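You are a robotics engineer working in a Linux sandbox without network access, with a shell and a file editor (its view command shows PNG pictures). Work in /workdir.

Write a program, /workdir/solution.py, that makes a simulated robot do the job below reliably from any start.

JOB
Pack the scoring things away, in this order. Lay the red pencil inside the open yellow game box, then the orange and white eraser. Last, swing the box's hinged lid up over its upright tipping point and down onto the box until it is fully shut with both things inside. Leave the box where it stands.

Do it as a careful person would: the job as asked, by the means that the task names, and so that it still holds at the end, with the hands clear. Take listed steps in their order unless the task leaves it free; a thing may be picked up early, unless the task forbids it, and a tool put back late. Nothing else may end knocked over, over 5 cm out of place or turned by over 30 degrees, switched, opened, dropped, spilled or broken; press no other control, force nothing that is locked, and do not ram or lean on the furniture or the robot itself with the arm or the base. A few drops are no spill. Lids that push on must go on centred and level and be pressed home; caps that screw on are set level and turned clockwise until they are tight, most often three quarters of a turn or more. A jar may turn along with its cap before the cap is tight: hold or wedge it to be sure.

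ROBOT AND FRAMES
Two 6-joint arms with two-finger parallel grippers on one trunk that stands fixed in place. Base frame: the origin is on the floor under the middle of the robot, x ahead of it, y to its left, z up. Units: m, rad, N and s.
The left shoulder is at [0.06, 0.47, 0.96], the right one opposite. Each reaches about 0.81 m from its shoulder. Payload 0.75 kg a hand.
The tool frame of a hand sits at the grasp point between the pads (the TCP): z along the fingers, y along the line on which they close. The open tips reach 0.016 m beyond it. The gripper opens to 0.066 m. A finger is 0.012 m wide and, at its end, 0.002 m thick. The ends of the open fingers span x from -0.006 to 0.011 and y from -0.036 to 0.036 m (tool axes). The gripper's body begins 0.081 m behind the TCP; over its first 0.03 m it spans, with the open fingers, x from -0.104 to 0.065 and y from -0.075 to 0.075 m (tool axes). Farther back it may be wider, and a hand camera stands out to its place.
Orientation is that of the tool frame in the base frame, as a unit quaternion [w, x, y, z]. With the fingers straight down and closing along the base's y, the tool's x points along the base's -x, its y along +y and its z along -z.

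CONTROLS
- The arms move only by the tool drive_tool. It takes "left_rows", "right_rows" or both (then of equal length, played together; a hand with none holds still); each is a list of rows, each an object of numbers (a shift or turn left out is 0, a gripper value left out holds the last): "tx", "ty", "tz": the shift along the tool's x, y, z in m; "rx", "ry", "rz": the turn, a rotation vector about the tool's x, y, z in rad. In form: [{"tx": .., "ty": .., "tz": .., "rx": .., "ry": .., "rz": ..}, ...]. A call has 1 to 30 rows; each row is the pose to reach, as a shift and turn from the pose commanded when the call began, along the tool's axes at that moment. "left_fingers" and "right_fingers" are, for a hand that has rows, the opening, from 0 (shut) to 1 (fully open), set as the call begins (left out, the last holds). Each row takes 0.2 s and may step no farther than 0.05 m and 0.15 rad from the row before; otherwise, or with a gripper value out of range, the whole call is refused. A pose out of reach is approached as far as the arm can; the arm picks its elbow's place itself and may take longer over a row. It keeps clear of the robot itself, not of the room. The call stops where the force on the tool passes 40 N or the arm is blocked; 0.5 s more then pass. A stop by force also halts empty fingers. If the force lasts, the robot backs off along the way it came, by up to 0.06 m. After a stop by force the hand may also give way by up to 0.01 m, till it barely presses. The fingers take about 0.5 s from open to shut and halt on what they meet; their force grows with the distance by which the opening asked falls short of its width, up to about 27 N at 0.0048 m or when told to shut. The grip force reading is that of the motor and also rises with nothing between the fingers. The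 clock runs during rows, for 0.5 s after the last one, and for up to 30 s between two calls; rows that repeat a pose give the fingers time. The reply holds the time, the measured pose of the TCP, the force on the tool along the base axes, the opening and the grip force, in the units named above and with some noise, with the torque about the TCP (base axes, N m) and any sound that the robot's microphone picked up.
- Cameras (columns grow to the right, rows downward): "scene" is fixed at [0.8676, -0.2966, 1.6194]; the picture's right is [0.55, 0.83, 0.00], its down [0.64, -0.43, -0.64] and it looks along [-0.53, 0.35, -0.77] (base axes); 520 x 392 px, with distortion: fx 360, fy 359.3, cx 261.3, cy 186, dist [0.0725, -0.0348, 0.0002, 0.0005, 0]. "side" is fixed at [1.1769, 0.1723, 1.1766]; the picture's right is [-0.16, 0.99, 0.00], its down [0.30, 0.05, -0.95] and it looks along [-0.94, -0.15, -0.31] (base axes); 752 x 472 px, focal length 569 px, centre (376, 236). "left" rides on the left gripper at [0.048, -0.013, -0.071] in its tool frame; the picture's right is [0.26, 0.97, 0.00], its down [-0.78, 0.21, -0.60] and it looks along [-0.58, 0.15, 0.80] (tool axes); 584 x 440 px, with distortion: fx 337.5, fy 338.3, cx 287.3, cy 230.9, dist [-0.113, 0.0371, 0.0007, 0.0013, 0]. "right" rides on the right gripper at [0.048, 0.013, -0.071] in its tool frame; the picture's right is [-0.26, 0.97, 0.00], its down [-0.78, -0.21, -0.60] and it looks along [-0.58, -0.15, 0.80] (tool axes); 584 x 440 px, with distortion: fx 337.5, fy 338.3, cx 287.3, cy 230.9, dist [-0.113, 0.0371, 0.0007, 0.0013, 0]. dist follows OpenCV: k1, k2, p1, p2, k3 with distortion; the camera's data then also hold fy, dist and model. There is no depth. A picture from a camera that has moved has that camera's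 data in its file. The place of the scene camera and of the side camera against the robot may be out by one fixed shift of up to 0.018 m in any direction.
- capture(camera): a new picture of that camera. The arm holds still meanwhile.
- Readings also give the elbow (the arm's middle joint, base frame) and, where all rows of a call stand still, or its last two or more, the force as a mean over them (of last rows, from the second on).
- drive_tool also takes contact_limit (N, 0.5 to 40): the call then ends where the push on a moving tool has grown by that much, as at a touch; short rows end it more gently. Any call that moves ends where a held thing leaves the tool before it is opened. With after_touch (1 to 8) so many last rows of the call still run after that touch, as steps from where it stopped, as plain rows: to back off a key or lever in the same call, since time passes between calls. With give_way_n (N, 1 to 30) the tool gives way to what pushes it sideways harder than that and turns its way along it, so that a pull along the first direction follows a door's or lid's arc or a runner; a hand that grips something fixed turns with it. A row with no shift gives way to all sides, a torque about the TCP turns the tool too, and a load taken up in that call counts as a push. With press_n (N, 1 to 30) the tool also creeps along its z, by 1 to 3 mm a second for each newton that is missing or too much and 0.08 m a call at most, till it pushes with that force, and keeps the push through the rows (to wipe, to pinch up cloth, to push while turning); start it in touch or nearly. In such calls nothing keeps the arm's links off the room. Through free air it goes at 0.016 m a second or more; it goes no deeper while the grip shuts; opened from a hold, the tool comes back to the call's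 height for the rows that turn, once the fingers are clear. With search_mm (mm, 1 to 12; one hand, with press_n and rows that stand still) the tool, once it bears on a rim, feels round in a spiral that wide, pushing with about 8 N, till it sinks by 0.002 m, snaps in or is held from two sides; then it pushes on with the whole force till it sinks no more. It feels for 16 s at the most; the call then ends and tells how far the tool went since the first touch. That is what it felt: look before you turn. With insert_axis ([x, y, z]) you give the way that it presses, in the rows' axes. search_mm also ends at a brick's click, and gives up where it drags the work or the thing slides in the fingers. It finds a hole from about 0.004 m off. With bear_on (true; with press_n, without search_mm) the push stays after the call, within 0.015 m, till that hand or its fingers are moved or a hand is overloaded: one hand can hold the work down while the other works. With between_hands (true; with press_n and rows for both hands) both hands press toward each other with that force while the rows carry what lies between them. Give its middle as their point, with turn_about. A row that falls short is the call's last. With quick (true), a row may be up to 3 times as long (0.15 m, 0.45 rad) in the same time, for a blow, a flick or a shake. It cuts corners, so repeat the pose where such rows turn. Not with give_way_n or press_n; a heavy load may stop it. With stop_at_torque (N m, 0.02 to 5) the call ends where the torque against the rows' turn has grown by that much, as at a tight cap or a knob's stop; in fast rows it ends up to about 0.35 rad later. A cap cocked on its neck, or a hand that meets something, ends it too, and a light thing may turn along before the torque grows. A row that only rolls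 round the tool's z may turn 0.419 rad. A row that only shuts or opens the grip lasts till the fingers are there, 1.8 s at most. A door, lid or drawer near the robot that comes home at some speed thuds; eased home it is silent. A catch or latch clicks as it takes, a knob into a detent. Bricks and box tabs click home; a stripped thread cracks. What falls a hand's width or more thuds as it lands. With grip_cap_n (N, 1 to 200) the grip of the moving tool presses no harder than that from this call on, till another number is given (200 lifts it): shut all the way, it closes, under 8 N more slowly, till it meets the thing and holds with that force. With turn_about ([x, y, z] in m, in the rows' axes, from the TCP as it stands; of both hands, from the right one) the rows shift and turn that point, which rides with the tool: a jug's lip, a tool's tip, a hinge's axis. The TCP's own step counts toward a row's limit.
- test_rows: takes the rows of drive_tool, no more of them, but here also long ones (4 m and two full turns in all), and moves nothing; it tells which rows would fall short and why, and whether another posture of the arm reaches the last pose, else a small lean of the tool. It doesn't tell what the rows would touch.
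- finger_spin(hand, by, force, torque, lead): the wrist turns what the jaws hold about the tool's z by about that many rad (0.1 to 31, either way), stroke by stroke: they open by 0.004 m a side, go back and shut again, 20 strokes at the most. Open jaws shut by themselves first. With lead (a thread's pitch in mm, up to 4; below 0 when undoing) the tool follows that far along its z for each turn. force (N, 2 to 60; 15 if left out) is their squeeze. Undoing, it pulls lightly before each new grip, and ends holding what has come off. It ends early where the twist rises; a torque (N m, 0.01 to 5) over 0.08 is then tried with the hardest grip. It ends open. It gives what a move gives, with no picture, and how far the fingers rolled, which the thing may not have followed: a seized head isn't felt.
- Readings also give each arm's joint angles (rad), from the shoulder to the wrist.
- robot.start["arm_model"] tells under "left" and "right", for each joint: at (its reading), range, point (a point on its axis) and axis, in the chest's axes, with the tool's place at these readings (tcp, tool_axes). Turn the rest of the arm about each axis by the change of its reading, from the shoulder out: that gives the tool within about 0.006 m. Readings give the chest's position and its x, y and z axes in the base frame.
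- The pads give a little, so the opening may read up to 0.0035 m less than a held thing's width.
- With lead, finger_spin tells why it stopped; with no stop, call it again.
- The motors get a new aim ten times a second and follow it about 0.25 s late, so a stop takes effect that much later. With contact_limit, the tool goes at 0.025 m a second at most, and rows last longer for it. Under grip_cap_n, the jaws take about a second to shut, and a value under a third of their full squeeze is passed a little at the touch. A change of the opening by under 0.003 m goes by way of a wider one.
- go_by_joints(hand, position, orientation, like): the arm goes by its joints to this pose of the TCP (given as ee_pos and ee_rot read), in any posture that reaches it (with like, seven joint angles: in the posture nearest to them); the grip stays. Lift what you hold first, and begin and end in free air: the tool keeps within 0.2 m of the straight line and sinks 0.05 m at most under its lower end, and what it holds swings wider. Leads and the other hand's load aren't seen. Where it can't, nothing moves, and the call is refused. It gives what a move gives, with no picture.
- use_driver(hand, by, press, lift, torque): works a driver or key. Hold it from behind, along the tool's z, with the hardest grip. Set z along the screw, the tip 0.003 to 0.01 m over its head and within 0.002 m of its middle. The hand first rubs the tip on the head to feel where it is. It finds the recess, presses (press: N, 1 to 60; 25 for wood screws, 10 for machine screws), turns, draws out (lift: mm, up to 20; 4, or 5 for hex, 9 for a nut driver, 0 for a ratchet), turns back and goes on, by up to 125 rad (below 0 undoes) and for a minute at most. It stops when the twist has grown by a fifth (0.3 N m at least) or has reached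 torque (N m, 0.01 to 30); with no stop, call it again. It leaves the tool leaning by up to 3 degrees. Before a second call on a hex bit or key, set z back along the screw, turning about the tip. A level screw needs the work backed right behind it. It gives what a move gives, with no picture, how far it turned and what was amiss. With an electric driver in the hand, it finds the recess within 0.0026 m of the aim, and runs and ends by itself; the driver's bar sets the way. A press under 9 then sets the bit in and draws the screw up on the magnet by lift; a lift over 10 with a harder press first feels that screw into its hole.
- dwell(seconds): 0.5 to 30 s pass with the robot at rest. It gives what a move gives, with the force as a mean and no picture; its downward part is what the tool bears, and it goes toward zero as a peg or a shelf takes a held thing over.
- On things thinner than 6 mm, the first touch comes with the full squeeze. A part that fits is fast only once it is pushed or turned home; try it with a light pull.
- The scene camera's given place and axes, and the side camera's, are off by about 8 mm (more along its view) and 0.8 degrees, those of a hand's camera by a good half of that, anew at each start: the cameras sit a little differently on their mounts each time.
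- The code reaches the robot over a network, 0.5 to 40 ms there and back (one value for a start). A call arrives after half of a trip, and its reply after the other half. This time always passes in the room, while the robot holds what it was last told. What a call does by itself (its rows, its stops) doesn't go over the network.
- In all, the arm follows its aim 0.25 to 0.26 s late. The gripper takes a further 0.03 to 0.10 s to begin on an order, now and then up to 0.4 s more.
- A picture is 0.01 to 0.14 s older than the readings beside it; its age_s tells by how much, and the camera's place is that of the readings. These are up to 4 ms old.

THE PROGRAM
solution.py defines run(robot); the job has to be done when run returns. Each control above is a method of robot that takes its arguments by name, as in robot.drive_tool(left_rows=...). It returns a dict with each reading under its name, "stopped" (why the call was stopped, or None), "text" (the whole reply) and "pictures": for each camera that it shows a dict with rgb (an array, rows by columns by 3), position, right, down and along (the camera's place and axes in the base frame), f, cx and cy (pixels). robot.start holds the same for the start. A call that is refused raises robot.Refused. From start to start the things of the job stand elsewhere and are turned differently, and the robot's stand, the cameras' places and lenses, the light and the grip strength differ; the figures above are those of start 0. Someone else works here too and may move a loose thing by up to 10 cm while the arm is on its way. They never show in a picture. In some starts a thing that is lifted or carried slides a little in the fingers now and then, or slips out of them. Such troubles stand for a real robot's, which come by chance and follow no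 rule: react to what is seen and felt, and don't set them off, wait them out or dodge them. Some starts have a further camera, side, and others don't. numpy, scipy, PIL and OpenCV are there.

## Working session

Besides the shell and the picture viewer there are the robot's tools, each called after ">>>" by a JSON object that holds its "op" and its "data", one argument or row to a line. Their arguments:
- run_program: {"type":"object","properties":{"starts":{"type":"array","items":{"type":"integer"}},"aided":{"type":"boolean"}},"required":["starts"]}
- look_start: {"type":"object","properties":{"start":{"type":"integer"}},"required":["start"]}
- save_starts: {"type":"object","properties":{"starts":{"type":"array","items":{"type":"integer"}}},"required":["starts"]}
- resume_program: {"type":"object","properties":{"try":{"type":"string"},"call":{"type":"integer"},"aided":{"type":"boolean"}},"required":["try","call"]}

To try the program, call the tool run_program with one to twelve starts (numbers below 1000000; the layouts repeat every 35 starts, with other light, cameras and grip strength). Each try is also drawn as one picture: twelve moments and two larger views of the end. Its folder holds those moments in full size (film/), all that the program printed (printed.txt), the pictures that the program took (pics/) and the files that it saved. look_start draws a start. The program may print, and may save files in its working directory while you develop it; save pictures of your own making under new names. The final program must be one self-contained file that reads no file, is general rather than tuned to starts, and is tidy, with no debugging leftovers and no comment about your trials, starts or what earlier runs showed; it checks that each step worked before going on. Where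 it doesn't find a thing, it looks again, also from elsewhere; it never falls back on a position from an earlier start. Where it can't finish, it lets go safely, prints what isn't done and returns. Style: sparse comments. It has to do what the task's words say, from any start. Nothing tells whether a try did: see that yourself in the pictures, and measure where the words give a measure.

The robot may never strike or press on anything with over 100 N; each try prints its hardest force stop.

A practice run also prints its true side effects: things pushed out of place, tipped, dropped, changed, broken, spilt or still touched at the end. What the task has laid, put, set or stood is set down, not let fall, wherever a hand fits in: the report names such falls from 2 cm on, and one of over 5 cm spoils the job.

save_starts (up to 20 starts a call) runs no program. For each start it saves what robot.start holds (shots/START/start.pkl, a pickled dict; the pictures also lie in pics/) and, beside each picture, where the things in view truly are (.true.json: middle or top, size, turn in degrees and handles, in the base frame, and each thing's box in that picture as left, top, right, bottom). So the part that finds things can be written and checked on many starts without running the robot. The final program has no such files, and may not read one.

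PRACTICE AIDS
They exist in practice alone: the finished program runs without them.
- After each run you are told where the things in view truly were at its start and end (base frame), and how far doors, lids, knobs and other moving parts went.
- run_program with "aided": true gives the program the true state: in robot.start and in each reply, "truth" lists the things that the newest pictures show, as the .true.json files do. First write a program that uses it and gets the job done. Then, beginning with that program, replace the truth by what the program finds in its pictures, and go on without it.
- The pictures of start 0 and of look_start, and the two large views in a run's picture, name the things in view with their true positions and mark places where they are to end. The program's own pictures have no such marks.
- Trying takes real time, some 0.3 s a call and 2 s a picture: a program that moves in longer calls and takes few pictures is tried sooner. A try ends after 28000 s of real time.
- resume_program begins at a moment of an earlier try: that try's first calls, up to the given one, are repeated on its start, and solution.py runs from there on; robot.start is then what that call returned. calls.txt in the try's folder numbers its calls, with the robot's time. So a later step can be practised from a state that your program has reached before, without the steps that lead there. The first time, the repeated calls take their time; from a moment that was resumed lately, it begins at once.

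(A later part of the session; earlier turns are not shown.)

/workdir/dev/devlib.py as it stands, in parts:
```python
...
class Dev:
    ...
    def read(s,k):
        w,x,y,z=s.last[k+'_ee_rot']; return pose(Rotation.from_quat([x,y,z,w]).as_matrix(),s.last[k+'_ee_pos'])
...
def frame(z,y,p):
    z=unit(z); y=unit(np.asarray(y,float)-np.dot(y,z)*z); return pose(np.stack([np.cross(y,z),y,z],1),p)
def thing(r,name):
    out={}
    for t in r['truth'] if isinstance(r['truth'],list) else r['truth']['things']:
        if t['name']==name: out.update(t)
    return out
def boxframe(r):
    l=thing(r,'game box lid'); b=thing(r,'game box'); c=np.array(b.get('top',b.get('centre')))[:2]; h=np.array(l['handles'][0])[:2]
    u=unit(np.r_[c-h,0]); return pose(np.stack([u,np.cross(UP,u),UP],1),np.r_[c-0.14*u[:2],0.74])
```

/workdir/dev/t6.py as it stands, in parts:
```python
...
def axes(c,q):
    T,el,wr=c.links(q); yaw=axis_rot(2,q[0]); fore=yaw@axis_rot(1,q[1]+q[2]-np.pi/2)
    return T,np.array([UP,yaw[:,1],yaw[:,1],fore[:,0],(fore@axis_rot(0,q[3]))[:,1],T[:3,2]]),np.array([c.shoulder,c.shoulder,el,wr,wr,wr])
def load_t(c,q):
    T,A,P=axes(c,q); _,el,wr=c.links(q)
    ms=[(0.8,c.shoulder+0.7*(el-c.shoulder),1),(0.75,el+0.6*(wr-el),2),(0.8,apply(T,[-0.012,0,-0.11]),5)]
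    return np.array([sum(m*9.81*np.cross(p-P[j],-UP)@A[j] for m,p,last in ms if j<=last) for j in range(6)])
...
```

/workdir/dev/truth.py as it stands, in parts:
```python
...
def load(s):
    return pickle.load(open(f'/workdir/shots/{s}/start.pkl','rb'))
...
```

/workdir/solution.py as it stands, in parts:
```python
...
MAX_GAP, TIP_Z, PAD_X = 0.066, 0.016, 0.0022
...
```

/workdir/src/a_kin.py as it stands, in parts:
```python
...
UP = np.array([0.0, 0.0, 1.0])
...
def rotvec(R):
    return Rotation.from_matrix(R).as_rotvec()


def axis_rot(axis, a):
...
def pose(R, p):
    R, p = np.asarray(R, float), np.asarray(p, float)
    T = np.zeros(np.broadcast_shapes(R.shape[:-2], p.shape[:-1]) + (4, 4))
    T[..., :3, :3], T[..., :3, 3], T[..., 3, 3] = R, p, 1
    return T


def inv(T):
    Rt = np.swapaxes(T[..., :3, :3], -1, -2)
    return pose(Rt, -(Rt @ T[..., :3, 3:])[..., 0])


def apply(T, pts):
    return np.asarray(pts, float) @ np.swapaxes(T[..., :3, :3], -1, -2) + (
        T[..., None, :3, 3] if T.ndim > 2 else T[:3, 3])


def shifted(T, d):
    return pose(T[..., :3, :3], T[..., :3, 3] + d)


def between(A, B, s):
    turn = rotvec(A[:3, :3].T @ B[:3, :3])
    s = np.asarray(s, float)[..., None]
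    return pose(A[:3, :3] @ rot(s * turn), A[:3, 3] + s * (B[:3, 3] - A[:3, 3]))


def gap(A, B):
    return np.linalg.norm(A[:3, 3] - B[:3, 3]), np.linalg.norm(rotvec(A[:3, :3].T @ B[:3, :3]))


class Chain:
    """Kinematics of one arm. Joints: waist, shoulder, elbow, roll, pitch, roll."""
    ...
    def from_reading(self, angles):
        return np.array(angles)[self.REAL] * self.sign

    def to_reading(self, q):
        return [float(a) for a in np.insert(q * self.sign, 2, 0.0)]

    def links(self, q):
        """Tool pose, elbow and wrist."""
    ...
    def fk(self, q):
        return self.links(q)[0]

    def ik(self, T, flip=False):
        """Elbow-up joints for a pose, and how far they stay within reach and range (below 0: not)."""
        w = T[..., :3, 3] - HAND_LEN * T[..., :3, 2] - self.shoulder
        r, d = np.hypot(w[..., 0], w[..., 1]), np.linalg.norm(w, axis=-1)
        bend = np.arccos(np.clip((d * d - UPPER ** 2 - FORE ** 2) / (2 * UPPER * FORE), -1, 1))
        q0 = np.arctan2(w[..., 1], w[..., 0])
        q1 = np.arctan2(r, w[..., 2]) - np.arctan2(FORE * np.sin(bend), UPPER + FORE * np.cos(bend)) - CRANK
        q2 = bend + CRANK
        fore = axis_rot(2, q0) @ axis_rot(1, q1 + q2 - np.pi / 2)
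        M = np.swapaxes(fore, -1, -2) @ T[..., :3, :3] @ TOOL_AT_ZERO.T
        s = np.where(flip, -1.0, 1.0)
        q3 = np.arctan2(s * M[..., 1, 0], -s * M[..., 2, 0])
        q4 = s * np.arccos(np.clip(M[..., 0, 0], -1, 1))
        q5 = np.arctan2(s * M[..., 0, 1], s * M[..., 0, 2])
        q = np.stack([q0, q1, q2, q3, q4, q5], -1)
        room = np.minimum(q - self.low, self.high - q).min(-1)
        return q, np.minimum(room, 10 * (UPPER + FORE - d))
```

View /workdir/dev/lay.png

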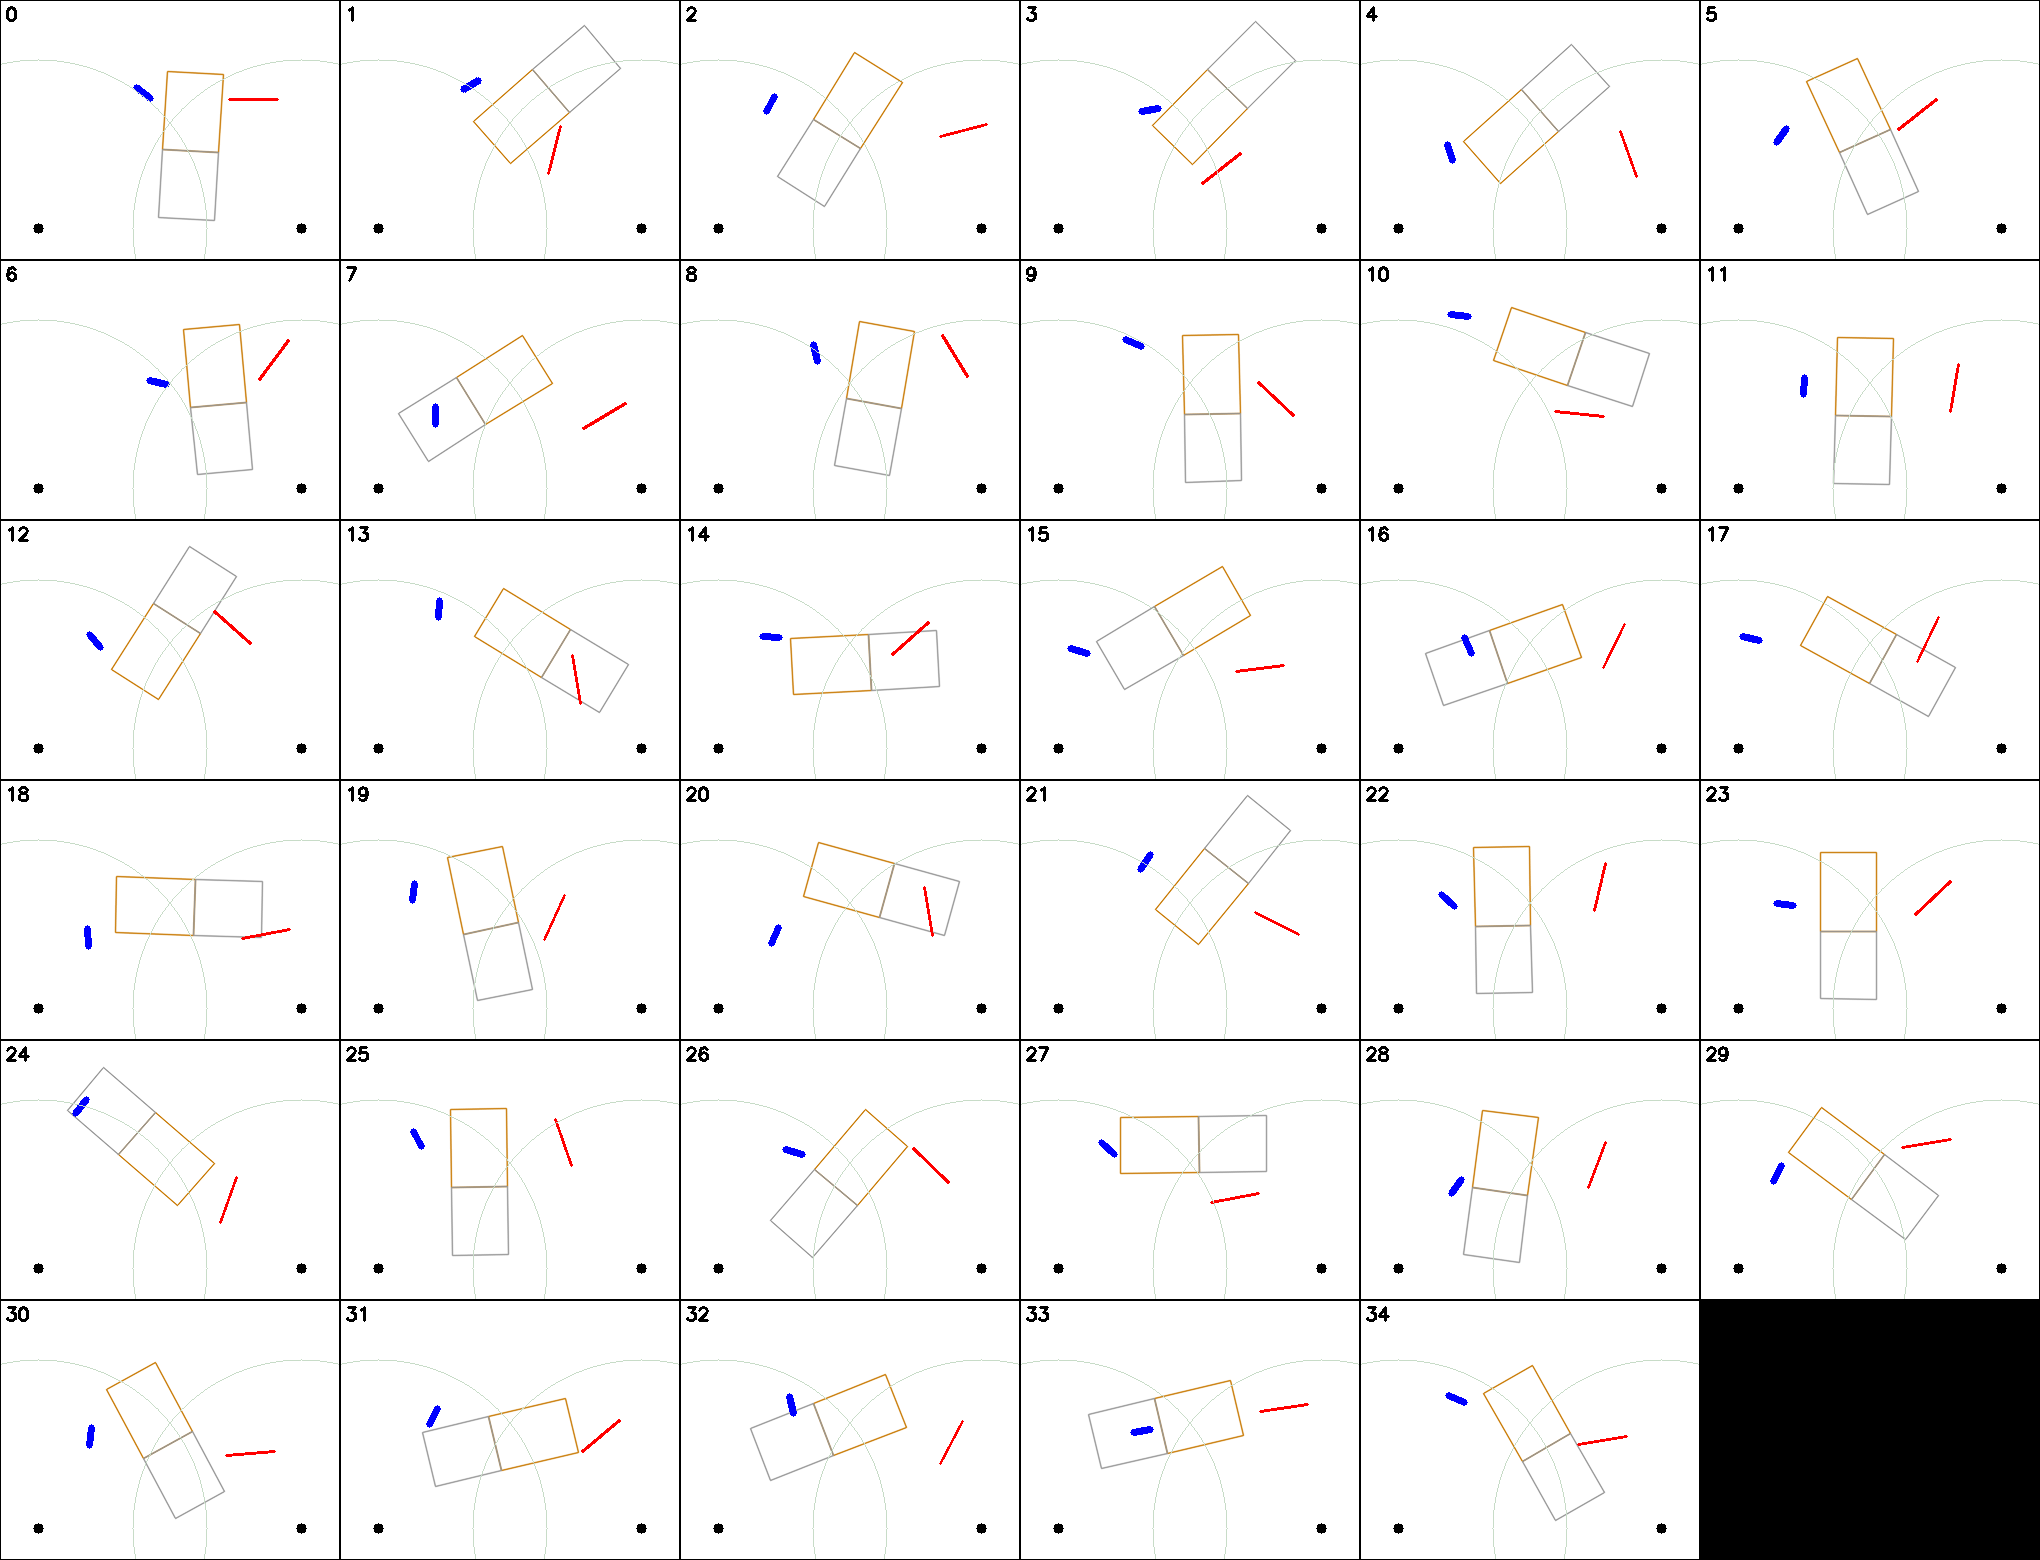

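View /workdir/start0/pics/000_scene.png

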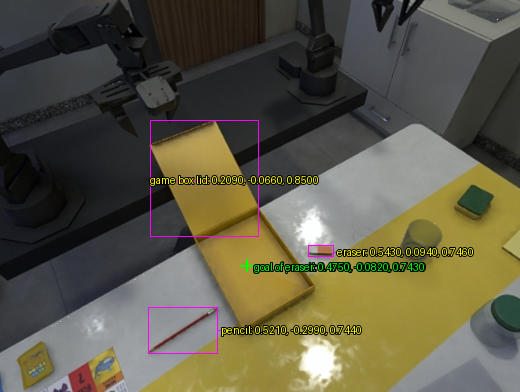

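View /workdir/start0/pics/000_side.png

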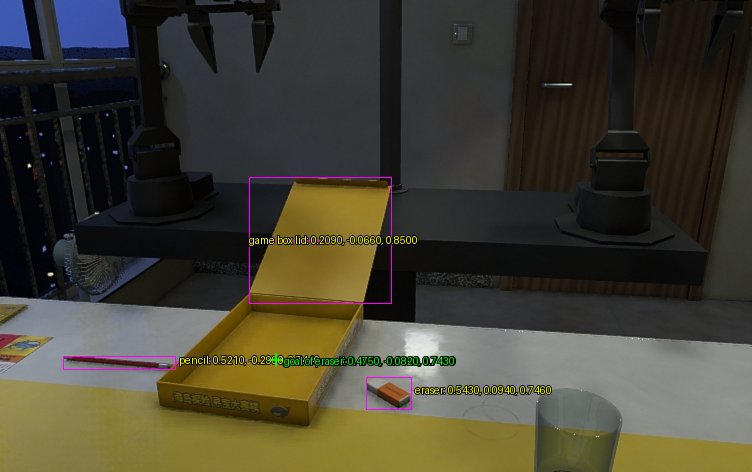

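```bash
cd /workdir; cat > dev/t7.py <<'EOF'
exec(open('/workdir/dev/t6.py').read().split("def twist")[0])
import matplotlib; matplotlib.use('Agg')
EOF
python -c "import matplotlib; print(matplotlib.__version__)"; cat > dev/t7.py <<'EOF'
exec(open('/workdir/dev/t6.py').read().split("def twist")[0])
np.set_printoptions(precision=2,suppress=True,linewidth=220)
allr=[]
for s in (0,12,14,16,23,26):
    O=pickle.load(open(f'dev/cal{s}.pkl','rb')); st=load(s)
    for k in('left','right'):
        c=Chain(st,k); prev=None; R=[]
        for o in O:
            if o['k']!=k: continue
            qc=c.ik(o['cmd'])[0]
            if prev is not None: R.append((o['q']-qc,qc-prev,load_t(c,o['q'])))
            prev=qc
        e,d,t=np.array(R).transpose(1,0,2); out=f'{s:2d} {k[0]}'
        for j in range(6):
            m=abs(d[:,j])>0.08; sg=np.sign(d[m,j]); A=np.c_[t[m,j],-sg,-sg*abs(t[m,j])] if j in(1,2) else np.c_[t[m,j],-sg] if j in (3,4) else -sg[:,None]
            x=np.linalg.lstsq(A,e[m,j]*1e3,rcond=None)[0]; out+=f' | {x.round(1)} {np.std(e[m,j]*1e3-A@x):.1f}'
        print(out); allr+=R
e,d,t=np.array(allr).transpose(1,0,2); print('tau range',t.min(0),t.max(0))
for j in range(6):
    m=abs(d[:,j])>0.08; sg=np.sign(d[m,j]); A=np.c_[t[m,j],-sg,-sg*abs(t[m,j]),np.ones(m.sum())]
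    x=np.linalg.lstsq(A,e[m,j]*1e3,rcond=None)[0]; print(j,x,np.std(e[m,j]*1e3-A@x))
EOF
OMP_NUM_THREADS=1 python dev/t7.py; python - <<'EOF'
import pickle
D=pickle.load(open('/workdir/runs/007_start0/log.pkl','rb'))
print(D['start']['text'] if 'text' in D['start'] else D['start'].keys())
print(D['start']['arm_model']['left'])
EOF
```

```text
 0 l | [2.1] 0.8 | [ 3.  16.1  0.4] 2.1 | [  1.8 -13.4   5. ] 5.3 | [18.7  2. ] 2.7 | [1.7 2.2] 3.7 | [3.7] 2.9
 0 r | [2.1] 1.3 | [3.2 8.7 1.2] 2.6 | [ 1.6 19.9 -4.2] 4.3 | [12.   1.3] 5.8 | [7.6 2.9] 2.3 | [6.1] 4.4
12 l | [1.9] 2.5 | [3.3 9.4 1.6] 2.1 | [ 1.7 17.3 -3. ] 4.1 | [15.6  4.1] 3.8 | [4. 2.] 2.9 | [4.6] 6.0
12 r | [2.4] 1.6 | [ 3.3 12.6  1. ] 2.6 | [ 1.3 11.2 -1. ] 4.6 | [13.9  4.6] 3.5 | [11.6  1. ] 3.4 | [2.1] 4.0
14 l | [2.8] 1.4 | [ 3.3 10.4  1.3] 2.3 | [  1.8 -21.7   8. ] 3.7 | [8.4 2.6] 3.0 | [-6.4  6. ] 4.0 | [2.7] 2.4
14 r | [3.3] 1.8 | [3.  6.6 1.8] 4.1 | [ 2.4 11.8 -0.5] 7.0 | [7.9 3. ] 3.8 | [7.2 3.4] 3.8 | [3.5] 4.9
16 l | [2.4] 1.4 | [ 3.2 11.7  1.3] 3.1 | [2.3 4.7 1.3] 4.2 | [7.3 4.4] 1.8 | [8.3 4.9] 2.9 | [2.4] 2.6
16 r | [3.] 0.9 | [ 3.2 12.2  1.3] 4.0 | [ 2.2 26.4 -4.7] 6.8 | [11.9  3.2] 2.5 | [6.4 3.8] 2.9 | [2.7] 3.3
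23 l | [3.8] 1.4 | [3.1 8.4 1.3] 1.4 | [ 2.3 18.4 -3. ] 2.8 | [13.3  3.6] 2.5 | [-1.2  5.4] 2.9 | [4.3] 4.2
23 r | [1.7] 0.9 | [ 3.2 10.9  1.2] 1.9 | [ 1.6 -0.8  2.1] 3.1 | [16.1  1.6] 2.5 | [6.4 3.4] 3.5 | [3.2] 1.6
26 l | [2.6] 1.0 | [3.1 8.6 1.6] 2.8 | [  2.7 -18.2   8.2] 4.2 | [12.4  3.6] 1.8 | [0.1 4.5] 3.1 | [4.1] 1.8
26 r | [2.8] 0.6 | [3.1 9.2 1.2] 2.1 | [ 1.4 32.7 -7.1] 3.4 | [13.1  1. ] 2.3 | [-8.4  4.4] 3.5 | [5.2] 2.9
tau range [ 0.    2.93  2.87 -0.54 -0.35 -0.08] [0.   9.65 4.07 0.62 0.44 0.07]
0 [ 0.    2.59  0.   -0.06] 1.5699291081972562
1 [2.63 6.88 1.67 4.5 ] 3.035056096907767
2 [ 1.02 13.94 -1.72  3.07] 5.073751971430493
3 [11.21  2.7   1.71  0.29] 3.6335730551730414
4 [ 3.29  3.38  1.37 -0.17] 3.6787235246877823
5 [ 16.58   4.2  -16.34  -0.12] 3.931078202207349
time_s: 0.0
left_ee_pos: [0.3005, 0.4703, 1.1579]
left_ee_rot: [-0.003, 0.0, 1.0, -0.001]
left_ft_force: [-0.3, -0.2, 0.6]
left_torque: [0.0, 0.01, 0.0]
left_opening: 0.0659
left_grasp_force: 0.0
left_joint angles: [-0.002, -0.337, 0.0, 1.585, 0.002, 1.901, -0.002]
left_elbow: [0.0177, 0.4712, 1.2635]
right_ee_pos: [0.3044, -0.1818, 1.1528]
right_ee_rot: [-0.004, -0.001, 1.0, -0.005]
right_ft_force: [0.4, -0.1, -1.0]
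right_torque: [0.0, -0.05, 0.01]
right_opening: 0.0659
right_grasp_force: 0.0
right_joint angles: [0.867, 0.133, 0.0, 1.087, 0.0, 1.934, 0.866]
right_elbow: [0.1247, -0.3945, 1.2494]
chest position: [0.0001, 0.0, 0.9602]
chest axes: [[1.0, 0.0, 0.0], [0.0, 1.0, 0.0], [0.0, 0.0, 1.0]]
{'at': [-0.00227, -0.33632, 0.0, 1.58528, 0.00157, 1.90031, -0.00209], 'range': [[-3.05433, 3.05433], [-1.81514, 1.22173], [0.0, 0.0], [0.03491, 3.10669], [-3.05433, 3.05433], [-1.8326, 2.19911], [-3.05433, 3.05433]], 'point': [[0.06, 0.47, -0.0481], [0.06, 0.47, 0.0], [0.06, 0.47, 0.0], [0.0172, 0.4699, 0.3028], [0.2069, 0.4703, 0.3661], [0.3018, 0.4705, 0.3978], [0.301, 0.4704, 0.293]], 'axis': [[0.0, 0.0, -1.0], [-0.0023, 1.0, 0.0], [0.0, 0.0, 0.0], [-0.0023, 1.0, 0.0], [-0.9486, -0.0021, -0.3164], [-0.0018, 1.0, -0.0015], [0.0076, 0.0015, 1.0]], 'slides': [False, False, False, False, False, False, False], 'tcp': [0.3004, 0.4702, 0.198], 'tool_axes': [[-1.0, -0.0005, 0.0068], [-0.0005, 1.0, -0.0015], [-0.0068, -0.0015, -1.0]]}Traceback (most recent call last):
  File "<string>", line 1, in <module>
    import matplotlib; print(matplotlib.__version__)
    ^^^^^^^^^^^^^^^^^
ModuleNotFoundError: No module named 'matplotlib'
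```

```bash
cd /workdir; python - <<'EOF'
import pickle
D=pickle.load(open('/workdir/runs/007_start0/log.pkl','rb'))
e=D['log'][5]
for k,v in e.items():
    if k not in('truth','cmd'): print(k,repr(v)[:600])
EOF
```

```text
stopped None
text 'taken'
time_s 40.1
left_ee_pos [0.4399, -0.0197, 0.9315]
left_ee_rot [0.094, 0.706, -0.626, 0.318]
left_ft_force [13.2, -17.5, -0.3]
left_torque [0.33, 0.18, -0.11]
left_opening 0.0659
left_grasp_force 0.0
left_joint angles [0.887, 0.565, 0.0, 1.325, 0.143, 0.585, 2.485]
left_elbow [0.1916, 0.3041, 1.1807]
right_ee_pos [0.3475, -0.5591, 1.1617]
right_ee_rot [0.134, 0.15, 0.979, -0.021]
right_ft_force [1.7, -0.7, 1.6]
right_torque [-0.03, 0.02, -0.04]
right_opening 0.0659
right_grasp_force 0.1
right_joint angles [-0.3, -0.323, 0.0, 1.587, 0.0, 1.606, 0.002]
right_elbow [0.0217, -0.4606, 1.2647]
chest position [0.0001, 0.0, 0.9602]
chest axes [[1.0, 0.0, 0.0], [0.0, 1.0, 0.0], [0.0, 0.0, 1.0]]
left joints allow a turn about the tool's z of [5.585, -0.524]
taken ''
pic {'position': array([ 0.4288, -0.0204,  1.017 ]), 'right': array([-0.9072, -0.4059, -0.1103]), 'down': array([-0.4054,  0.9137, -0.0279]), 'along': array([ 0.1122,  0.0194, -0.9935]), 'f': 337.5, 'cx': 287.3, 'cy': 230.9, 'fy': 338.3, 'dist': array([-0.113 ,  0.0371,  0.0007,  0.0013,  0.    ]), 'model': 'radial', 'age_s': 0.046}
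cam 'left'
tag 'big'
file 'c005.png'
```

```bash
cd /workdir; cat > src/m_arm.py <<'EOF'


class Arm:
    """Moves one arm along joint paths, aiming ahead of its sag and friction."""

    def __init__(self, robot, readings, side):
        self.robot, self.readings, self.side = robot, readings, side
        self.chain = Chain(readings, side)
        self.aim = None
        self.way = np.zeros(6)

    def get(self, name):
        return self.readings[f"{self.side}_{name}"]

    def read_pose(self):
        w, x, y, z = self.get("ee_rot")
        return pose(Rotation.from_quat([x, y, z, w]).as_matrix(), self.get("ee_pos"))

    def read_joints(self):
        q = self.chain.from_reading(self.get("joint angles"))
        return self.chain.ik(self.read_pose())[0] if q[4] > 0.1 else q

    def lead(self, q, way):
        load = self.chain.gravity(q)
        friction = np.array([2.6, 7, 8, 3, 3.6, 3.6]) + np.array([0, 1.65, 0, 0, 0, 0]) * load
        return 1e-3 * (0.9 * friction * way - np.array([0, 3.15, 1.9, 11, 3, 0]) * load)

    def jump(self, q):
        T = self.chain.fk(q)
        x, y, z, w = Rotation.from_matrix(T[:3, :3]).as_quat()
        reply = self.robot.go_by_joints(hand=self.side, position=T[:3, 3].tolist(), orientation=[w, x, y, z],
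                                        like=self.chain.to_reading(q))
        self.readings.update(reply)
        self.aim, self.way = T, np.zeros(6)
        return reply

    def send(self, aims, **options):
        for i in range(0, len(aims), 30):
            steps = inv(self.aim) @ np.array(aims[i:i + 30])
            rows = [dict(zip(("tx", "ty", "tz", "rx", "ry", "rz"), map(float, np.r_[D[:3, 3], rotvec(D[:3, :3])])))
                    for D in steps]
            reply = self.robot.drive_tool(**{f"{self.side}_rows": rows}, **options)
            self.readings.update(reply)
            self.aim = self.aim @ steps[-1]
            if reply["stopped"]:
                break
        return reply

    def follow(self, path, pace=0.04, rest=1, **options):
        """Runs through joint readings at so many metres a row."""
        Q = np.vstack([self.read_joints(), path])
        T = self.chain.fk(Q)
        length = np.maximum(np.linalg.norm(np.diff(T[:, :3, 3], axis=0), axis=1), np.abs(np.diff(Q, axis=0)).max(1) / 3.5)
        length = np.r_[0, np.cumsum(length + 1e-9)]
        n = int(length[-1] / pace) + 1
        speeds = np.minimum(np.minimum(np.arange(n + 1), np.arange(n + 1)[::-1]) + 1.0, 2) if n > 1 else np.ones(1)
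        at = np.cumsum(speeds) / speeds.sum() * length[-1]
        aims, before, last = [], Q[0], self.aim
        for q in np.stack([np.interp(at, length, c) for c in Q.T], 1):
            turned = np.abs(q - before) > 0.0015
            self.way = np.where(turned, np.sign(q - before), self.way)
            before = np.where(turned, q, before)
            aim = self.chain.fk(q + self.lead(q, self.way))
            d, a = gap(last, aim)
            parts = int(max(d / 0.048, a / 0.145)) + 1
            aims += list(between(last, aim, np.arange(1, parts + 1) / parts))
            last = aim
        return self.send(aims + [last] * rest, **options)

    def fingers(self, opening, rows=3, **options):
        return self.send([self.aim] * rows, **{f"{self.side}_fingers": opening / MAX_GAP}, **options)
EOF
python - <<'EOF'
p='/workdir/src/a_kin.py'
s=open(p).read()
s=s.replace('''    def ik(self, T, flip=False):''','''    def axes(self, q):
        """Direction of each joint's axis and a point on it."""
        T, elbow, wrist = self.links(q)
        yaw = axis_rot(2, q[0])
        fore = yaw @ axis_rot(1, q[1] + q[2] - np.pi / 2) @ axis_rot(0, q[3])
        return (np.array([UP, yaw[:, 1], yaw[:, 1], fore[:, 0], fore[:, 1], T[:3, 2]]),
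                np.array([self.shoulder, self.shoulder, elbow, wrist, wrist, wrist]))

    def gravity(self, q):
        along, at = self.axes(q)
        weights = [(7.8, 0.3 * at[1] + 0.7 * at[2], 2), (7.4, 0.4 * at[2] + 0.6 * at[3], 3),
                   (7.8, apply(self.fk(q), [-0.012, 0, -0.11]), 6)]
        return sum(w * (np.cross(p - at, -UP) * along).sum(1) * (np.arange(6) < n) for w, p, n in weights)

    def ik(self, T, flip=False):''')
open(p,'w').write(s)
EOF
cat > dev/e4.py <<'EOF'
def run(robot):
    np.set_printoptions(precision=1,suppress=True,linewidth=200)
    R=dict(robot.start); B=boxframe(robot.start); A={k:Arm(robot,R,k) for k in('left','right')}; log=[]
    pen=thing(robot.start,'pencil'); er=thing(robot.start,'eraser')
    def cap(cam,tag):
        r=robot.capture(camera=cam); e={k:v for k,v in R.items() if k not in('pictures','arm_model')}
        e['pic']=dict(r['pictures'][cam]); e['cam']=cam; e['tag']=tag; e['file']=f'c{len(log):03d}.png'; e['truth']=r.get('truth')
        cv2.imwrite(e['file'],e['pic'].pop('rgb')[:,:,::-1]); log.append(e); return r
    for k,s in(('left',1),('right',-1)): A[k].jump(np.array([s*0.3,-0.34,1.585,0,1.6,0]))
    def go(a,T,pace=0.04,line=False,**kw):
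        Q=a.chain.ik(between(a.read_pose(),T,np.linspace(0,1,10)[1:]))[0] if line else a.chain.ik(T)[0][None]
        r=a.follow(Q,pace,**kw); print('  err mm',(a.read_pose()[:3,3]-T[:3,3])*1e3,'F',a.get('ft_force'),'t',R['time_s'],r['stopped']); return r
    for k,t in(('right',pen),('left',er)):
        a=A[k]; p=np.array(t['centre']); y=np.radians(t['yaw']); ax=np.array([np.cos(y),np.sin(y),0]); out=p-a.chain.shoulder; out[2]=0
        if ax@out>0: ax=-ax
        tilt=0
        while True:
            z=-UP*np.cos(tilt)-ax*np.sin(tilt); G=frame(z,np.cross(z,ax),np.r_[p[:2],0.74]-0.016*z)
            if a.chain.ik(G)[1]>0.12: break
            tilt+=0.05
        print(k,'tilt',tilt,a.chain.ik(G))
        go(a,shifted(G,[0,0,0.12])); a.fingers(0.045); cap(k,'hover')
        go(a,shifted(G,[0,0,0.05]),0.02,True); cap(k,'near')
        go(a,shifted(G,[0,0,0.022]),0.012,True); cap(k,'low')
        for h in np.arange(0.020,-0.021,-0.002):
            a.aim_prev=a.aim; r=a.send([shifted(a.aim,[0,0,-0.002])]*2)
            print(f'h {h*1e3:.0f} read {(a.read_pose()[:3,3]-G[:3,3])*1e3} F {a.get("ft_force")} {a.get("mean force") if k+"_mean force" in r else ""} {r["stopped"]}')
        print(r['text']); cap(k,'touch')
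        r=a.fingers(0,5); print(r['text']); cap(k,'shut')
        go(a,shifted(G,[0,0,0.06]),0.012,True); r=cap(k,'lifted'); print(a.get('opening'),thing(r,t['name']))
        cap('side','lifted'); cap('scene','lifted')
        go(a,shifted(G,[0,0,0.025]),0.012,True)
        r=go(a,shifted(G,[0,0,-0.025]),0.004,True,contact_limit=4); print(r['text'])
        a.aim=a.read_pose(); r=a.fingers(0.04,4); print(r['text']); r=a.send([shifted(a.aim,[0,0,h]) for h in(0.02,0.04,0.06,0.08,0.08)]); print((a.read_pose()[:3,3]-a.aim[:3,3])*1e3)
        a.jump(np.array([0.3 if k=='left' else -0.3,-0.34,1.585,0,1.6,0]))
    pickle.dump({'start':dict(robot.start),'log':log},open('log.pkl','wb'))
EOF
cat src/*.py dev/devlib.py dev/e4.py > solution.py
```

```text
(no output)
```

>>> {"op": "run_program", "data": {
  "starts": [0,23],
  "aided": true
}}

```text
start 0: the simulator could not run this start; take another

start 23: the program ran to its end; ended at 83 s after 82 calls; force stops 2, the hardest at 49 N; side effects: none; picture: runs/008_start23/film.png
truly, at the start (base frame, m): pencil middle [0.455, -0.224, 0.744], turned 133.0 degrees; game box top [0.475, 0.077, 0.743], turned 90.0 degrees; eraser middle [0.429, 0.304, 0.746], turned -97.0 degrees; game box lid middle [0.209, 0.078, 0.85], turned to 150.0 degrees (shut 0.0, open 150.0)
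truly, at the end (base frame, m): pencil middle [0.392, -0.295, 0.744], turned 134.0 degrees; game box top [0.475, 0.077, 0.743], turned 90.0 degrees; eraser middle [0.43, 0.304, 0.746], turned -104.0 degrees; game box lid middle [0.209, 0.078, 0.85], turned to 150.0 degrees (shut 0.0, open 150.0); yellow-backed silver whale card middle [0.353, -0.546, 0.746]; yellow-backed starfish card middle [0.357, -0.553, 0.742]; blue-backed golden carp card middle [0.355, -0.652, 0.746]; blue-backed green carp card middle [0.358, -0.648, 0.745]; blue-backed grey heron card middle [0.358, -0.644, 0.744]; blue-backed golden pheasant card middle [0.357, -0.653, 0.745]; blue-backed green snail card middle [0.356, -0.642, 0.742]; blue-backed blue whale card middle [0.353, -0.643, 0.741]; blue-backed brown snail card middle [0.358, -0.656, 0.744]; blue-backed red beetle card middle [0.356, -0.657, 0.743]; blue-backed yellow fish card middle [0.354, -0.659, 0.742]
truly, parts that move: game box lid turns from 0 (shut) to 150 (open) degrees: 150 at the start, 150 to 150 on the way, 150 at the end
0.0004, 0.0, 0.9602]
chest axes: [[1.0, 0.0, 0.0003], [0.0, 1.0, 0.0001], [-0.0003, -0.0001, 1.0]]
stops so far: 2, the hardest at 49 N
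  err mm [ 1.5 -0.7 17.8] F [-3.3, 1.2, -8.4] t 75.1 None
0.0207 {'name': 'eraser', 'centre': [0.433, 0.305, 0.82], 'size': [0.062, 0.022, 0.012], 'yaw': -103.0, 'tilt': 2, 'foot_top_z': [0.814, 0.826]}
  err mm [ 1.  -1.2 18.8] F [4.0, -1.5, 5.5] t 77.2 None
  err mm [-0.8 -0.9 68.5] F [7.6, -3.2, 0.0] t 78.5 stopped in row 2 (left hand): the force on the tool changed by as much as was asked; the commanded pose now lies on the row's line, as far along as the tool got
time_s: 78.5
left_ee_pos: [0.4282, 0.3031, 0.7995]
left_ee_rot: [0.004, 0.754, 0.657, -0.003]
left_ft_force: [7.6, -3.2, 0.0]
left_torque: [0.19, 0.27, -0.01]
left_opening: 0.0207
left_grasp_force: 28.4
left_joint angles: [0.422, 0.452, 0.0, 1.871, 0.009, 0.817, -1.293]
left_elbow: [0.2299, 0.3911, 1.2036]
right_ee_pos: [0.3483, -0.5594, 1.1594]
right_ee_rot: [0.133, 0.151, 0.979, -0.02]
right_ft_force: [1.9, -1.1, 3.2]
right_torque: [-0.02, 0.23, -0.07]
right_opening: 0.0404
right_grasp_force: 0.0
right_joint angles: [-0.302, -0.321, 0.0, 1.592, 0.002, 1.6, 0.005]
right_elbow: [0.0242, -0.4588, 1.2645]
left joints allow a turn about the tool's z of: [1.745, -4.363]
chest position: [-0.0002, 0.0001, 0.9602]
chest axes: [[1.0, 0.0, 0.0], [0.0, 1.0, 0.0], [0.0, 0.0, 1.0]]
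stops so far: 2, the hardest at 49 N
stopped in row 2 (left hand): the force on the tool changed by as much as was asked; the commanded pose now lies on the row's line, as far along as the tool got
time_s: 80.0
left_ee_pos: [0.4277, 0.3032, 0.7995]
left_ee_rot: [0.002, 0.753, 0.657, -0.002]
left_ft_force: [-1.5, 1.0, -0.7]
left_mean force: [-0.45, 0.7, -1.01]
left_torque: [-0.16, -0.22, 0.02]
left_opening: 0.0401
left_grasp_force: 0.1
left_joint angles: [0.424, 0.45, 0.0, 1.871, 0.005, 0.819, -1.288]
left_elbow: [0.2299, 0.3911, 1.2036]
right_ee_pos: [0.3483, -0.5594, 1.1594]
right_ee_rot: [0.133, 0.151, 0.979, -0.02]
right_ft_force: [1.9, -0.6, 2.0]
right_mean force: [2.14, 0.05, 2.38]
right_torque: [-0.02, 0.22, -0.03]
right_opening: 0.0404
right_grasp_force: 0.1
right_joint angles: [-0.302, -0.321, 0.0, 1.592, 0.002, 1.6, 0.005]
right_elbow: [0.0242, -0.4588, 1.2645]
left joints allow a turn about the tool's z of: [1.745, -4.363]
chest position: [-0.0002, 0.0001, 0.9602]
chest axes: [[1.0, 0.0, 0.0], [0.0, 1.0, 0.0], [0.0, 0.0, 1.0]]
stops so far: 2, the hardest at 49 N
[ -4.9   2.3 -10.9]
```

```bash
cd /workdir; ls runs runs/008_start23 ; grep -v -E "^(left_|right_|chest|time_s|left joints|right joints)" runs/008_start23/printed.txt | cut -c1-260; ls runs/008_start0
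```

```text
runs:
003_start0
004_start0
007_start0
007_start12
007_start14
007_start16
007_start23
007_start26
008_start0
008_start23

runs/008_start23:
c000.png
c001.png
c002.png
c003.png
c004.png
c005.png
c006.png
c007.png
c008.png
c009.png
c010.png
c011.png
c012.png
c013.png
c014.png
c015.png
calls.txt
film
film.png
log.pkl
pics
printed.txt
solution.py
right tilt 0 (array([0.6, 0.7, 1.6, 0. , 0.9, 1.4]), np.float64(0.5250792309948873))
  err mm [ 0.3 -0.1 -0.6] F [-15.9, -9.2, 0.6] t 7.6 None
  err mm [0.4 0.4 1.4] F [4.9, 2.3, 4.5] t 10.7 None
  err mm [0.5 0.9 1.4] F [3.5, 1.7, 6.1] t 12.3 None
h 20 read [ 0.4  1.1 21.2] F [3.3, 1.4, 4.9]  None
h 18 read [ 0.3  0.8 19.4] F [4.7, 2.6, 5.8]  None
h 16 read [ 0.1  0.8 17.3] F [4.7, 2.6, 5.1]  None
h 14 read [ 0.   0.6 15.5] F [5.2, 2.8, 5.8]  None
h 12 read [-0.3  0.7 13.6] F [4.6, 3.0, 5.1]  None
h 10 read [-0.7  0.5  9.9] F [-1.0, -0.1, 5.3]  None
h 8 read [-0.7  0.4  8.4] F [0.7, 0.0, 5.1]  None
h 6 read [-1.   0.5  5.9] F [0.4, -0.6, 5.8]  None
h 4 read [-1.1  0.3  3.6] F [1.1, -0.3, 5.4]  None
h 2 read [-1.2  0.5  2.1] F [0.8, 0.4, 5.2]  None
h 0 read [-1.1  0.3  0.4] F [0.7, 0.0, 5.6]  None
h -2 read [-1.1  0.4 -0.3] F [0.5, 0.2, 10.2]  None
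h -4 read [-1.1  0.4 -0.4] F [-1.7, -2.1, 11.6]  None
h -6 read [-0.8  0.6 -0.4] F [-4.0, -2.4, 15.4]  None
h -8 read [-0.6  0.7 -0.4] F [-2.7, -1.6, 17.1]  None
h -10 read [-0.3  0.8 -0.3] F [-6.1, -4.4, 21.8]  None
h -12 read [-0.1  0.9 -0.3] F [-9.0, -5.5, 24.8]  None
h -14 read [ 0.1  1.  -0.4] F [-7.4, -5.6, 28.0]  None
h -16 read [ 0.2  1.1 -0.4] F [-9.1, -6.1, 30.9]  None
h -18 read [ 0.1  1.2 -0.4] F [-12.6, -6.8, 34.2]  None
h -20 read [ 0.2  1.3 -0.4] F [-13.9, -8.5, 34.6]  None
stops so far: 1, the hardest at 49 N
stopped in row 1 (right hand): the force on the tool passed its limit at 49 N (the readings are from after the stop); the commanded pose is now the measured one
  err mm [ 2.   1.  24.9] F [-2.1, -1.2, -10.3] t 34.5 None
0.045 {'name': 'pencil', 'centre': [0.392, -0.295, 0.744], 'size': [0.172, 0.008, 0.008], 'yaw': 134.0, 'tilt': 90, 'foot_top_z': [0.74, 0.748]}
  err mm [ 2.5 -0.1 27.5] F [0.1, 0.1, 4.3] t 36.5 None
  err mm [ 1.4 -1.  77.2] F [0.3, 0.4, 0.7] t 37.6 stopped in row 1 (right hand): the force on the tool changed by as much as was asked; the commanded pose now lies on the row's line, as far along as the tool got
stops so far: 1, the hardest at 49 N
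stopped in row 1 (right hand): the force on the tool changed by as much as was asked; the commanded pose now lies on the row's line, as far along as the tool got
stops so far: 1, the hardest at 49 N
[ -4.   -2.8 -14.4]
left tilt 0 (array([-0.4,  0.6,  1.9,  0. ,  0.7,  1.3]), np.float64(0.6658216629726099))
  err mm [-2.5 -0.1 -1.9] F [3.5, -0.1, 6.7] t 47.1 None
  err mm [-2.7 -0.5 -2.3] F [2.1, -0.9, 5.4] t 50.2 None
  err mm [-3.7 -0.2 -2.9] F [0.3, -1.1, 5.4] t 51.8 None
h 20 read [-3.7 -0.3 16.5] F [-0.4, 0.0, 4.7]  None
h 18 read [-3.5 -0.3 14.8] F [1.2, -0.7, 5.2]  None
h 16 read [-3.7 -0.2 13. ] F [-0.1, 0.0, 5.3]  None
h 14 read [-3.8 -0.2 10.7] F [0.2, 0.3, 5.0]  None
h 12 read [-3.7 -0.1  8.7] F [0.6, 0.4, 5.3]  None
h 10 read [-4.   0.   6.7] F [-0.3, -1.0, 4.9]  None
h 8 read [-3.7  0.   4.7] F [0.8, -0.8, 5.5]  None
h 6 read [-4.1  0.1  2.9] F [0.2, -0.5, 5.5]  None
h 4 read [-4.1  0.   1.1] F [0.8, -1.1, 4.4]  None
h 2 read [-4.   0.   0.8] F [-2.4, 0.3, 9.7]  None
h 0 read [-3.8  0.   0.8] F [-1.7, 1.1, 13.5]  None
h -2 read [-3.6  0.   0.7] F [-5.8, 2.3, 18.1]  None
h -4 read [-3.  -0.1  0.8] F [-3.2, 1.8, 22.5]  None
h -6 read [-2.8 -0.1  0.8] F [-5.9, 2.8, 26.9]  None
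h -8 read [-2.6 -0.1  0.7] F [-8.5, 4.3, 30.3]  None
h -10 read [-2.6 -0.2  0.5] F [-11.7, 4.8, 35.1]  None
h -12 read [-1.7 -0.4  1.2] F [-0.6, 0.6, 2.0]  stopped in row 2 (left hand): the force on the tool passed its limit at 40 N (the readings are from after the stop); the commanded pose is now the measured one
h -14 read [-1.8  0.1  1.2] F [2.0, -0.5, 4.3]  None
h -16 read [-1.6  0.1  1.2] F [-0.4, 1.0, 7.3]  None
h -18 read [-1.5  0.   1.1] F [-2.2, 2.2, 12.3]  None
h -20 read [-1.3  0.   1.1] F [-4.8, 3.7, 15.8]  None
stops so far: 2, the hardest at 49 N
stops so far: 2, the hardest at 49 N
  err mm [ 1.5 -0.7 17.8] F [-3.3, 1.2, -8.4] t 75.1 None
0.0207 {'name': 'eraser', 'centre': [0.433, 0.305, 0.82], 'size': [0.062, 0.022, 0.012], 'yaw': -103.0, 'tilt': 2, 'foot_top_z': [0.814, 0.826]}
  err mm [ 1.  -1.2 18.8] F [4.0, -1.5, 5.5] t 77.2 None
  err mm [-0.8 -0.9 68.5] F [7.6, -3.2, 0.0] t 78.5 stopped in row 2 (left hand): the force on the tool changed by as much as was asked; the commanded pose now lies on the row's line, as far along as the tool got
stops so far: 2, the hardest at 49 N
stopped in row 2 (left hand): the force on the tool changed by as much as was asked; the commanded pose now lies on the row's line, as far along as the tool got
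stops so far: 2, the hardest at 49 N
[ -4.9   2.3 -10.9]
c000.png
c001.png
c002.png
c003.png
c004.png
c005.png
c006.png
c007.png
pics
printed.txt
solution.py
```

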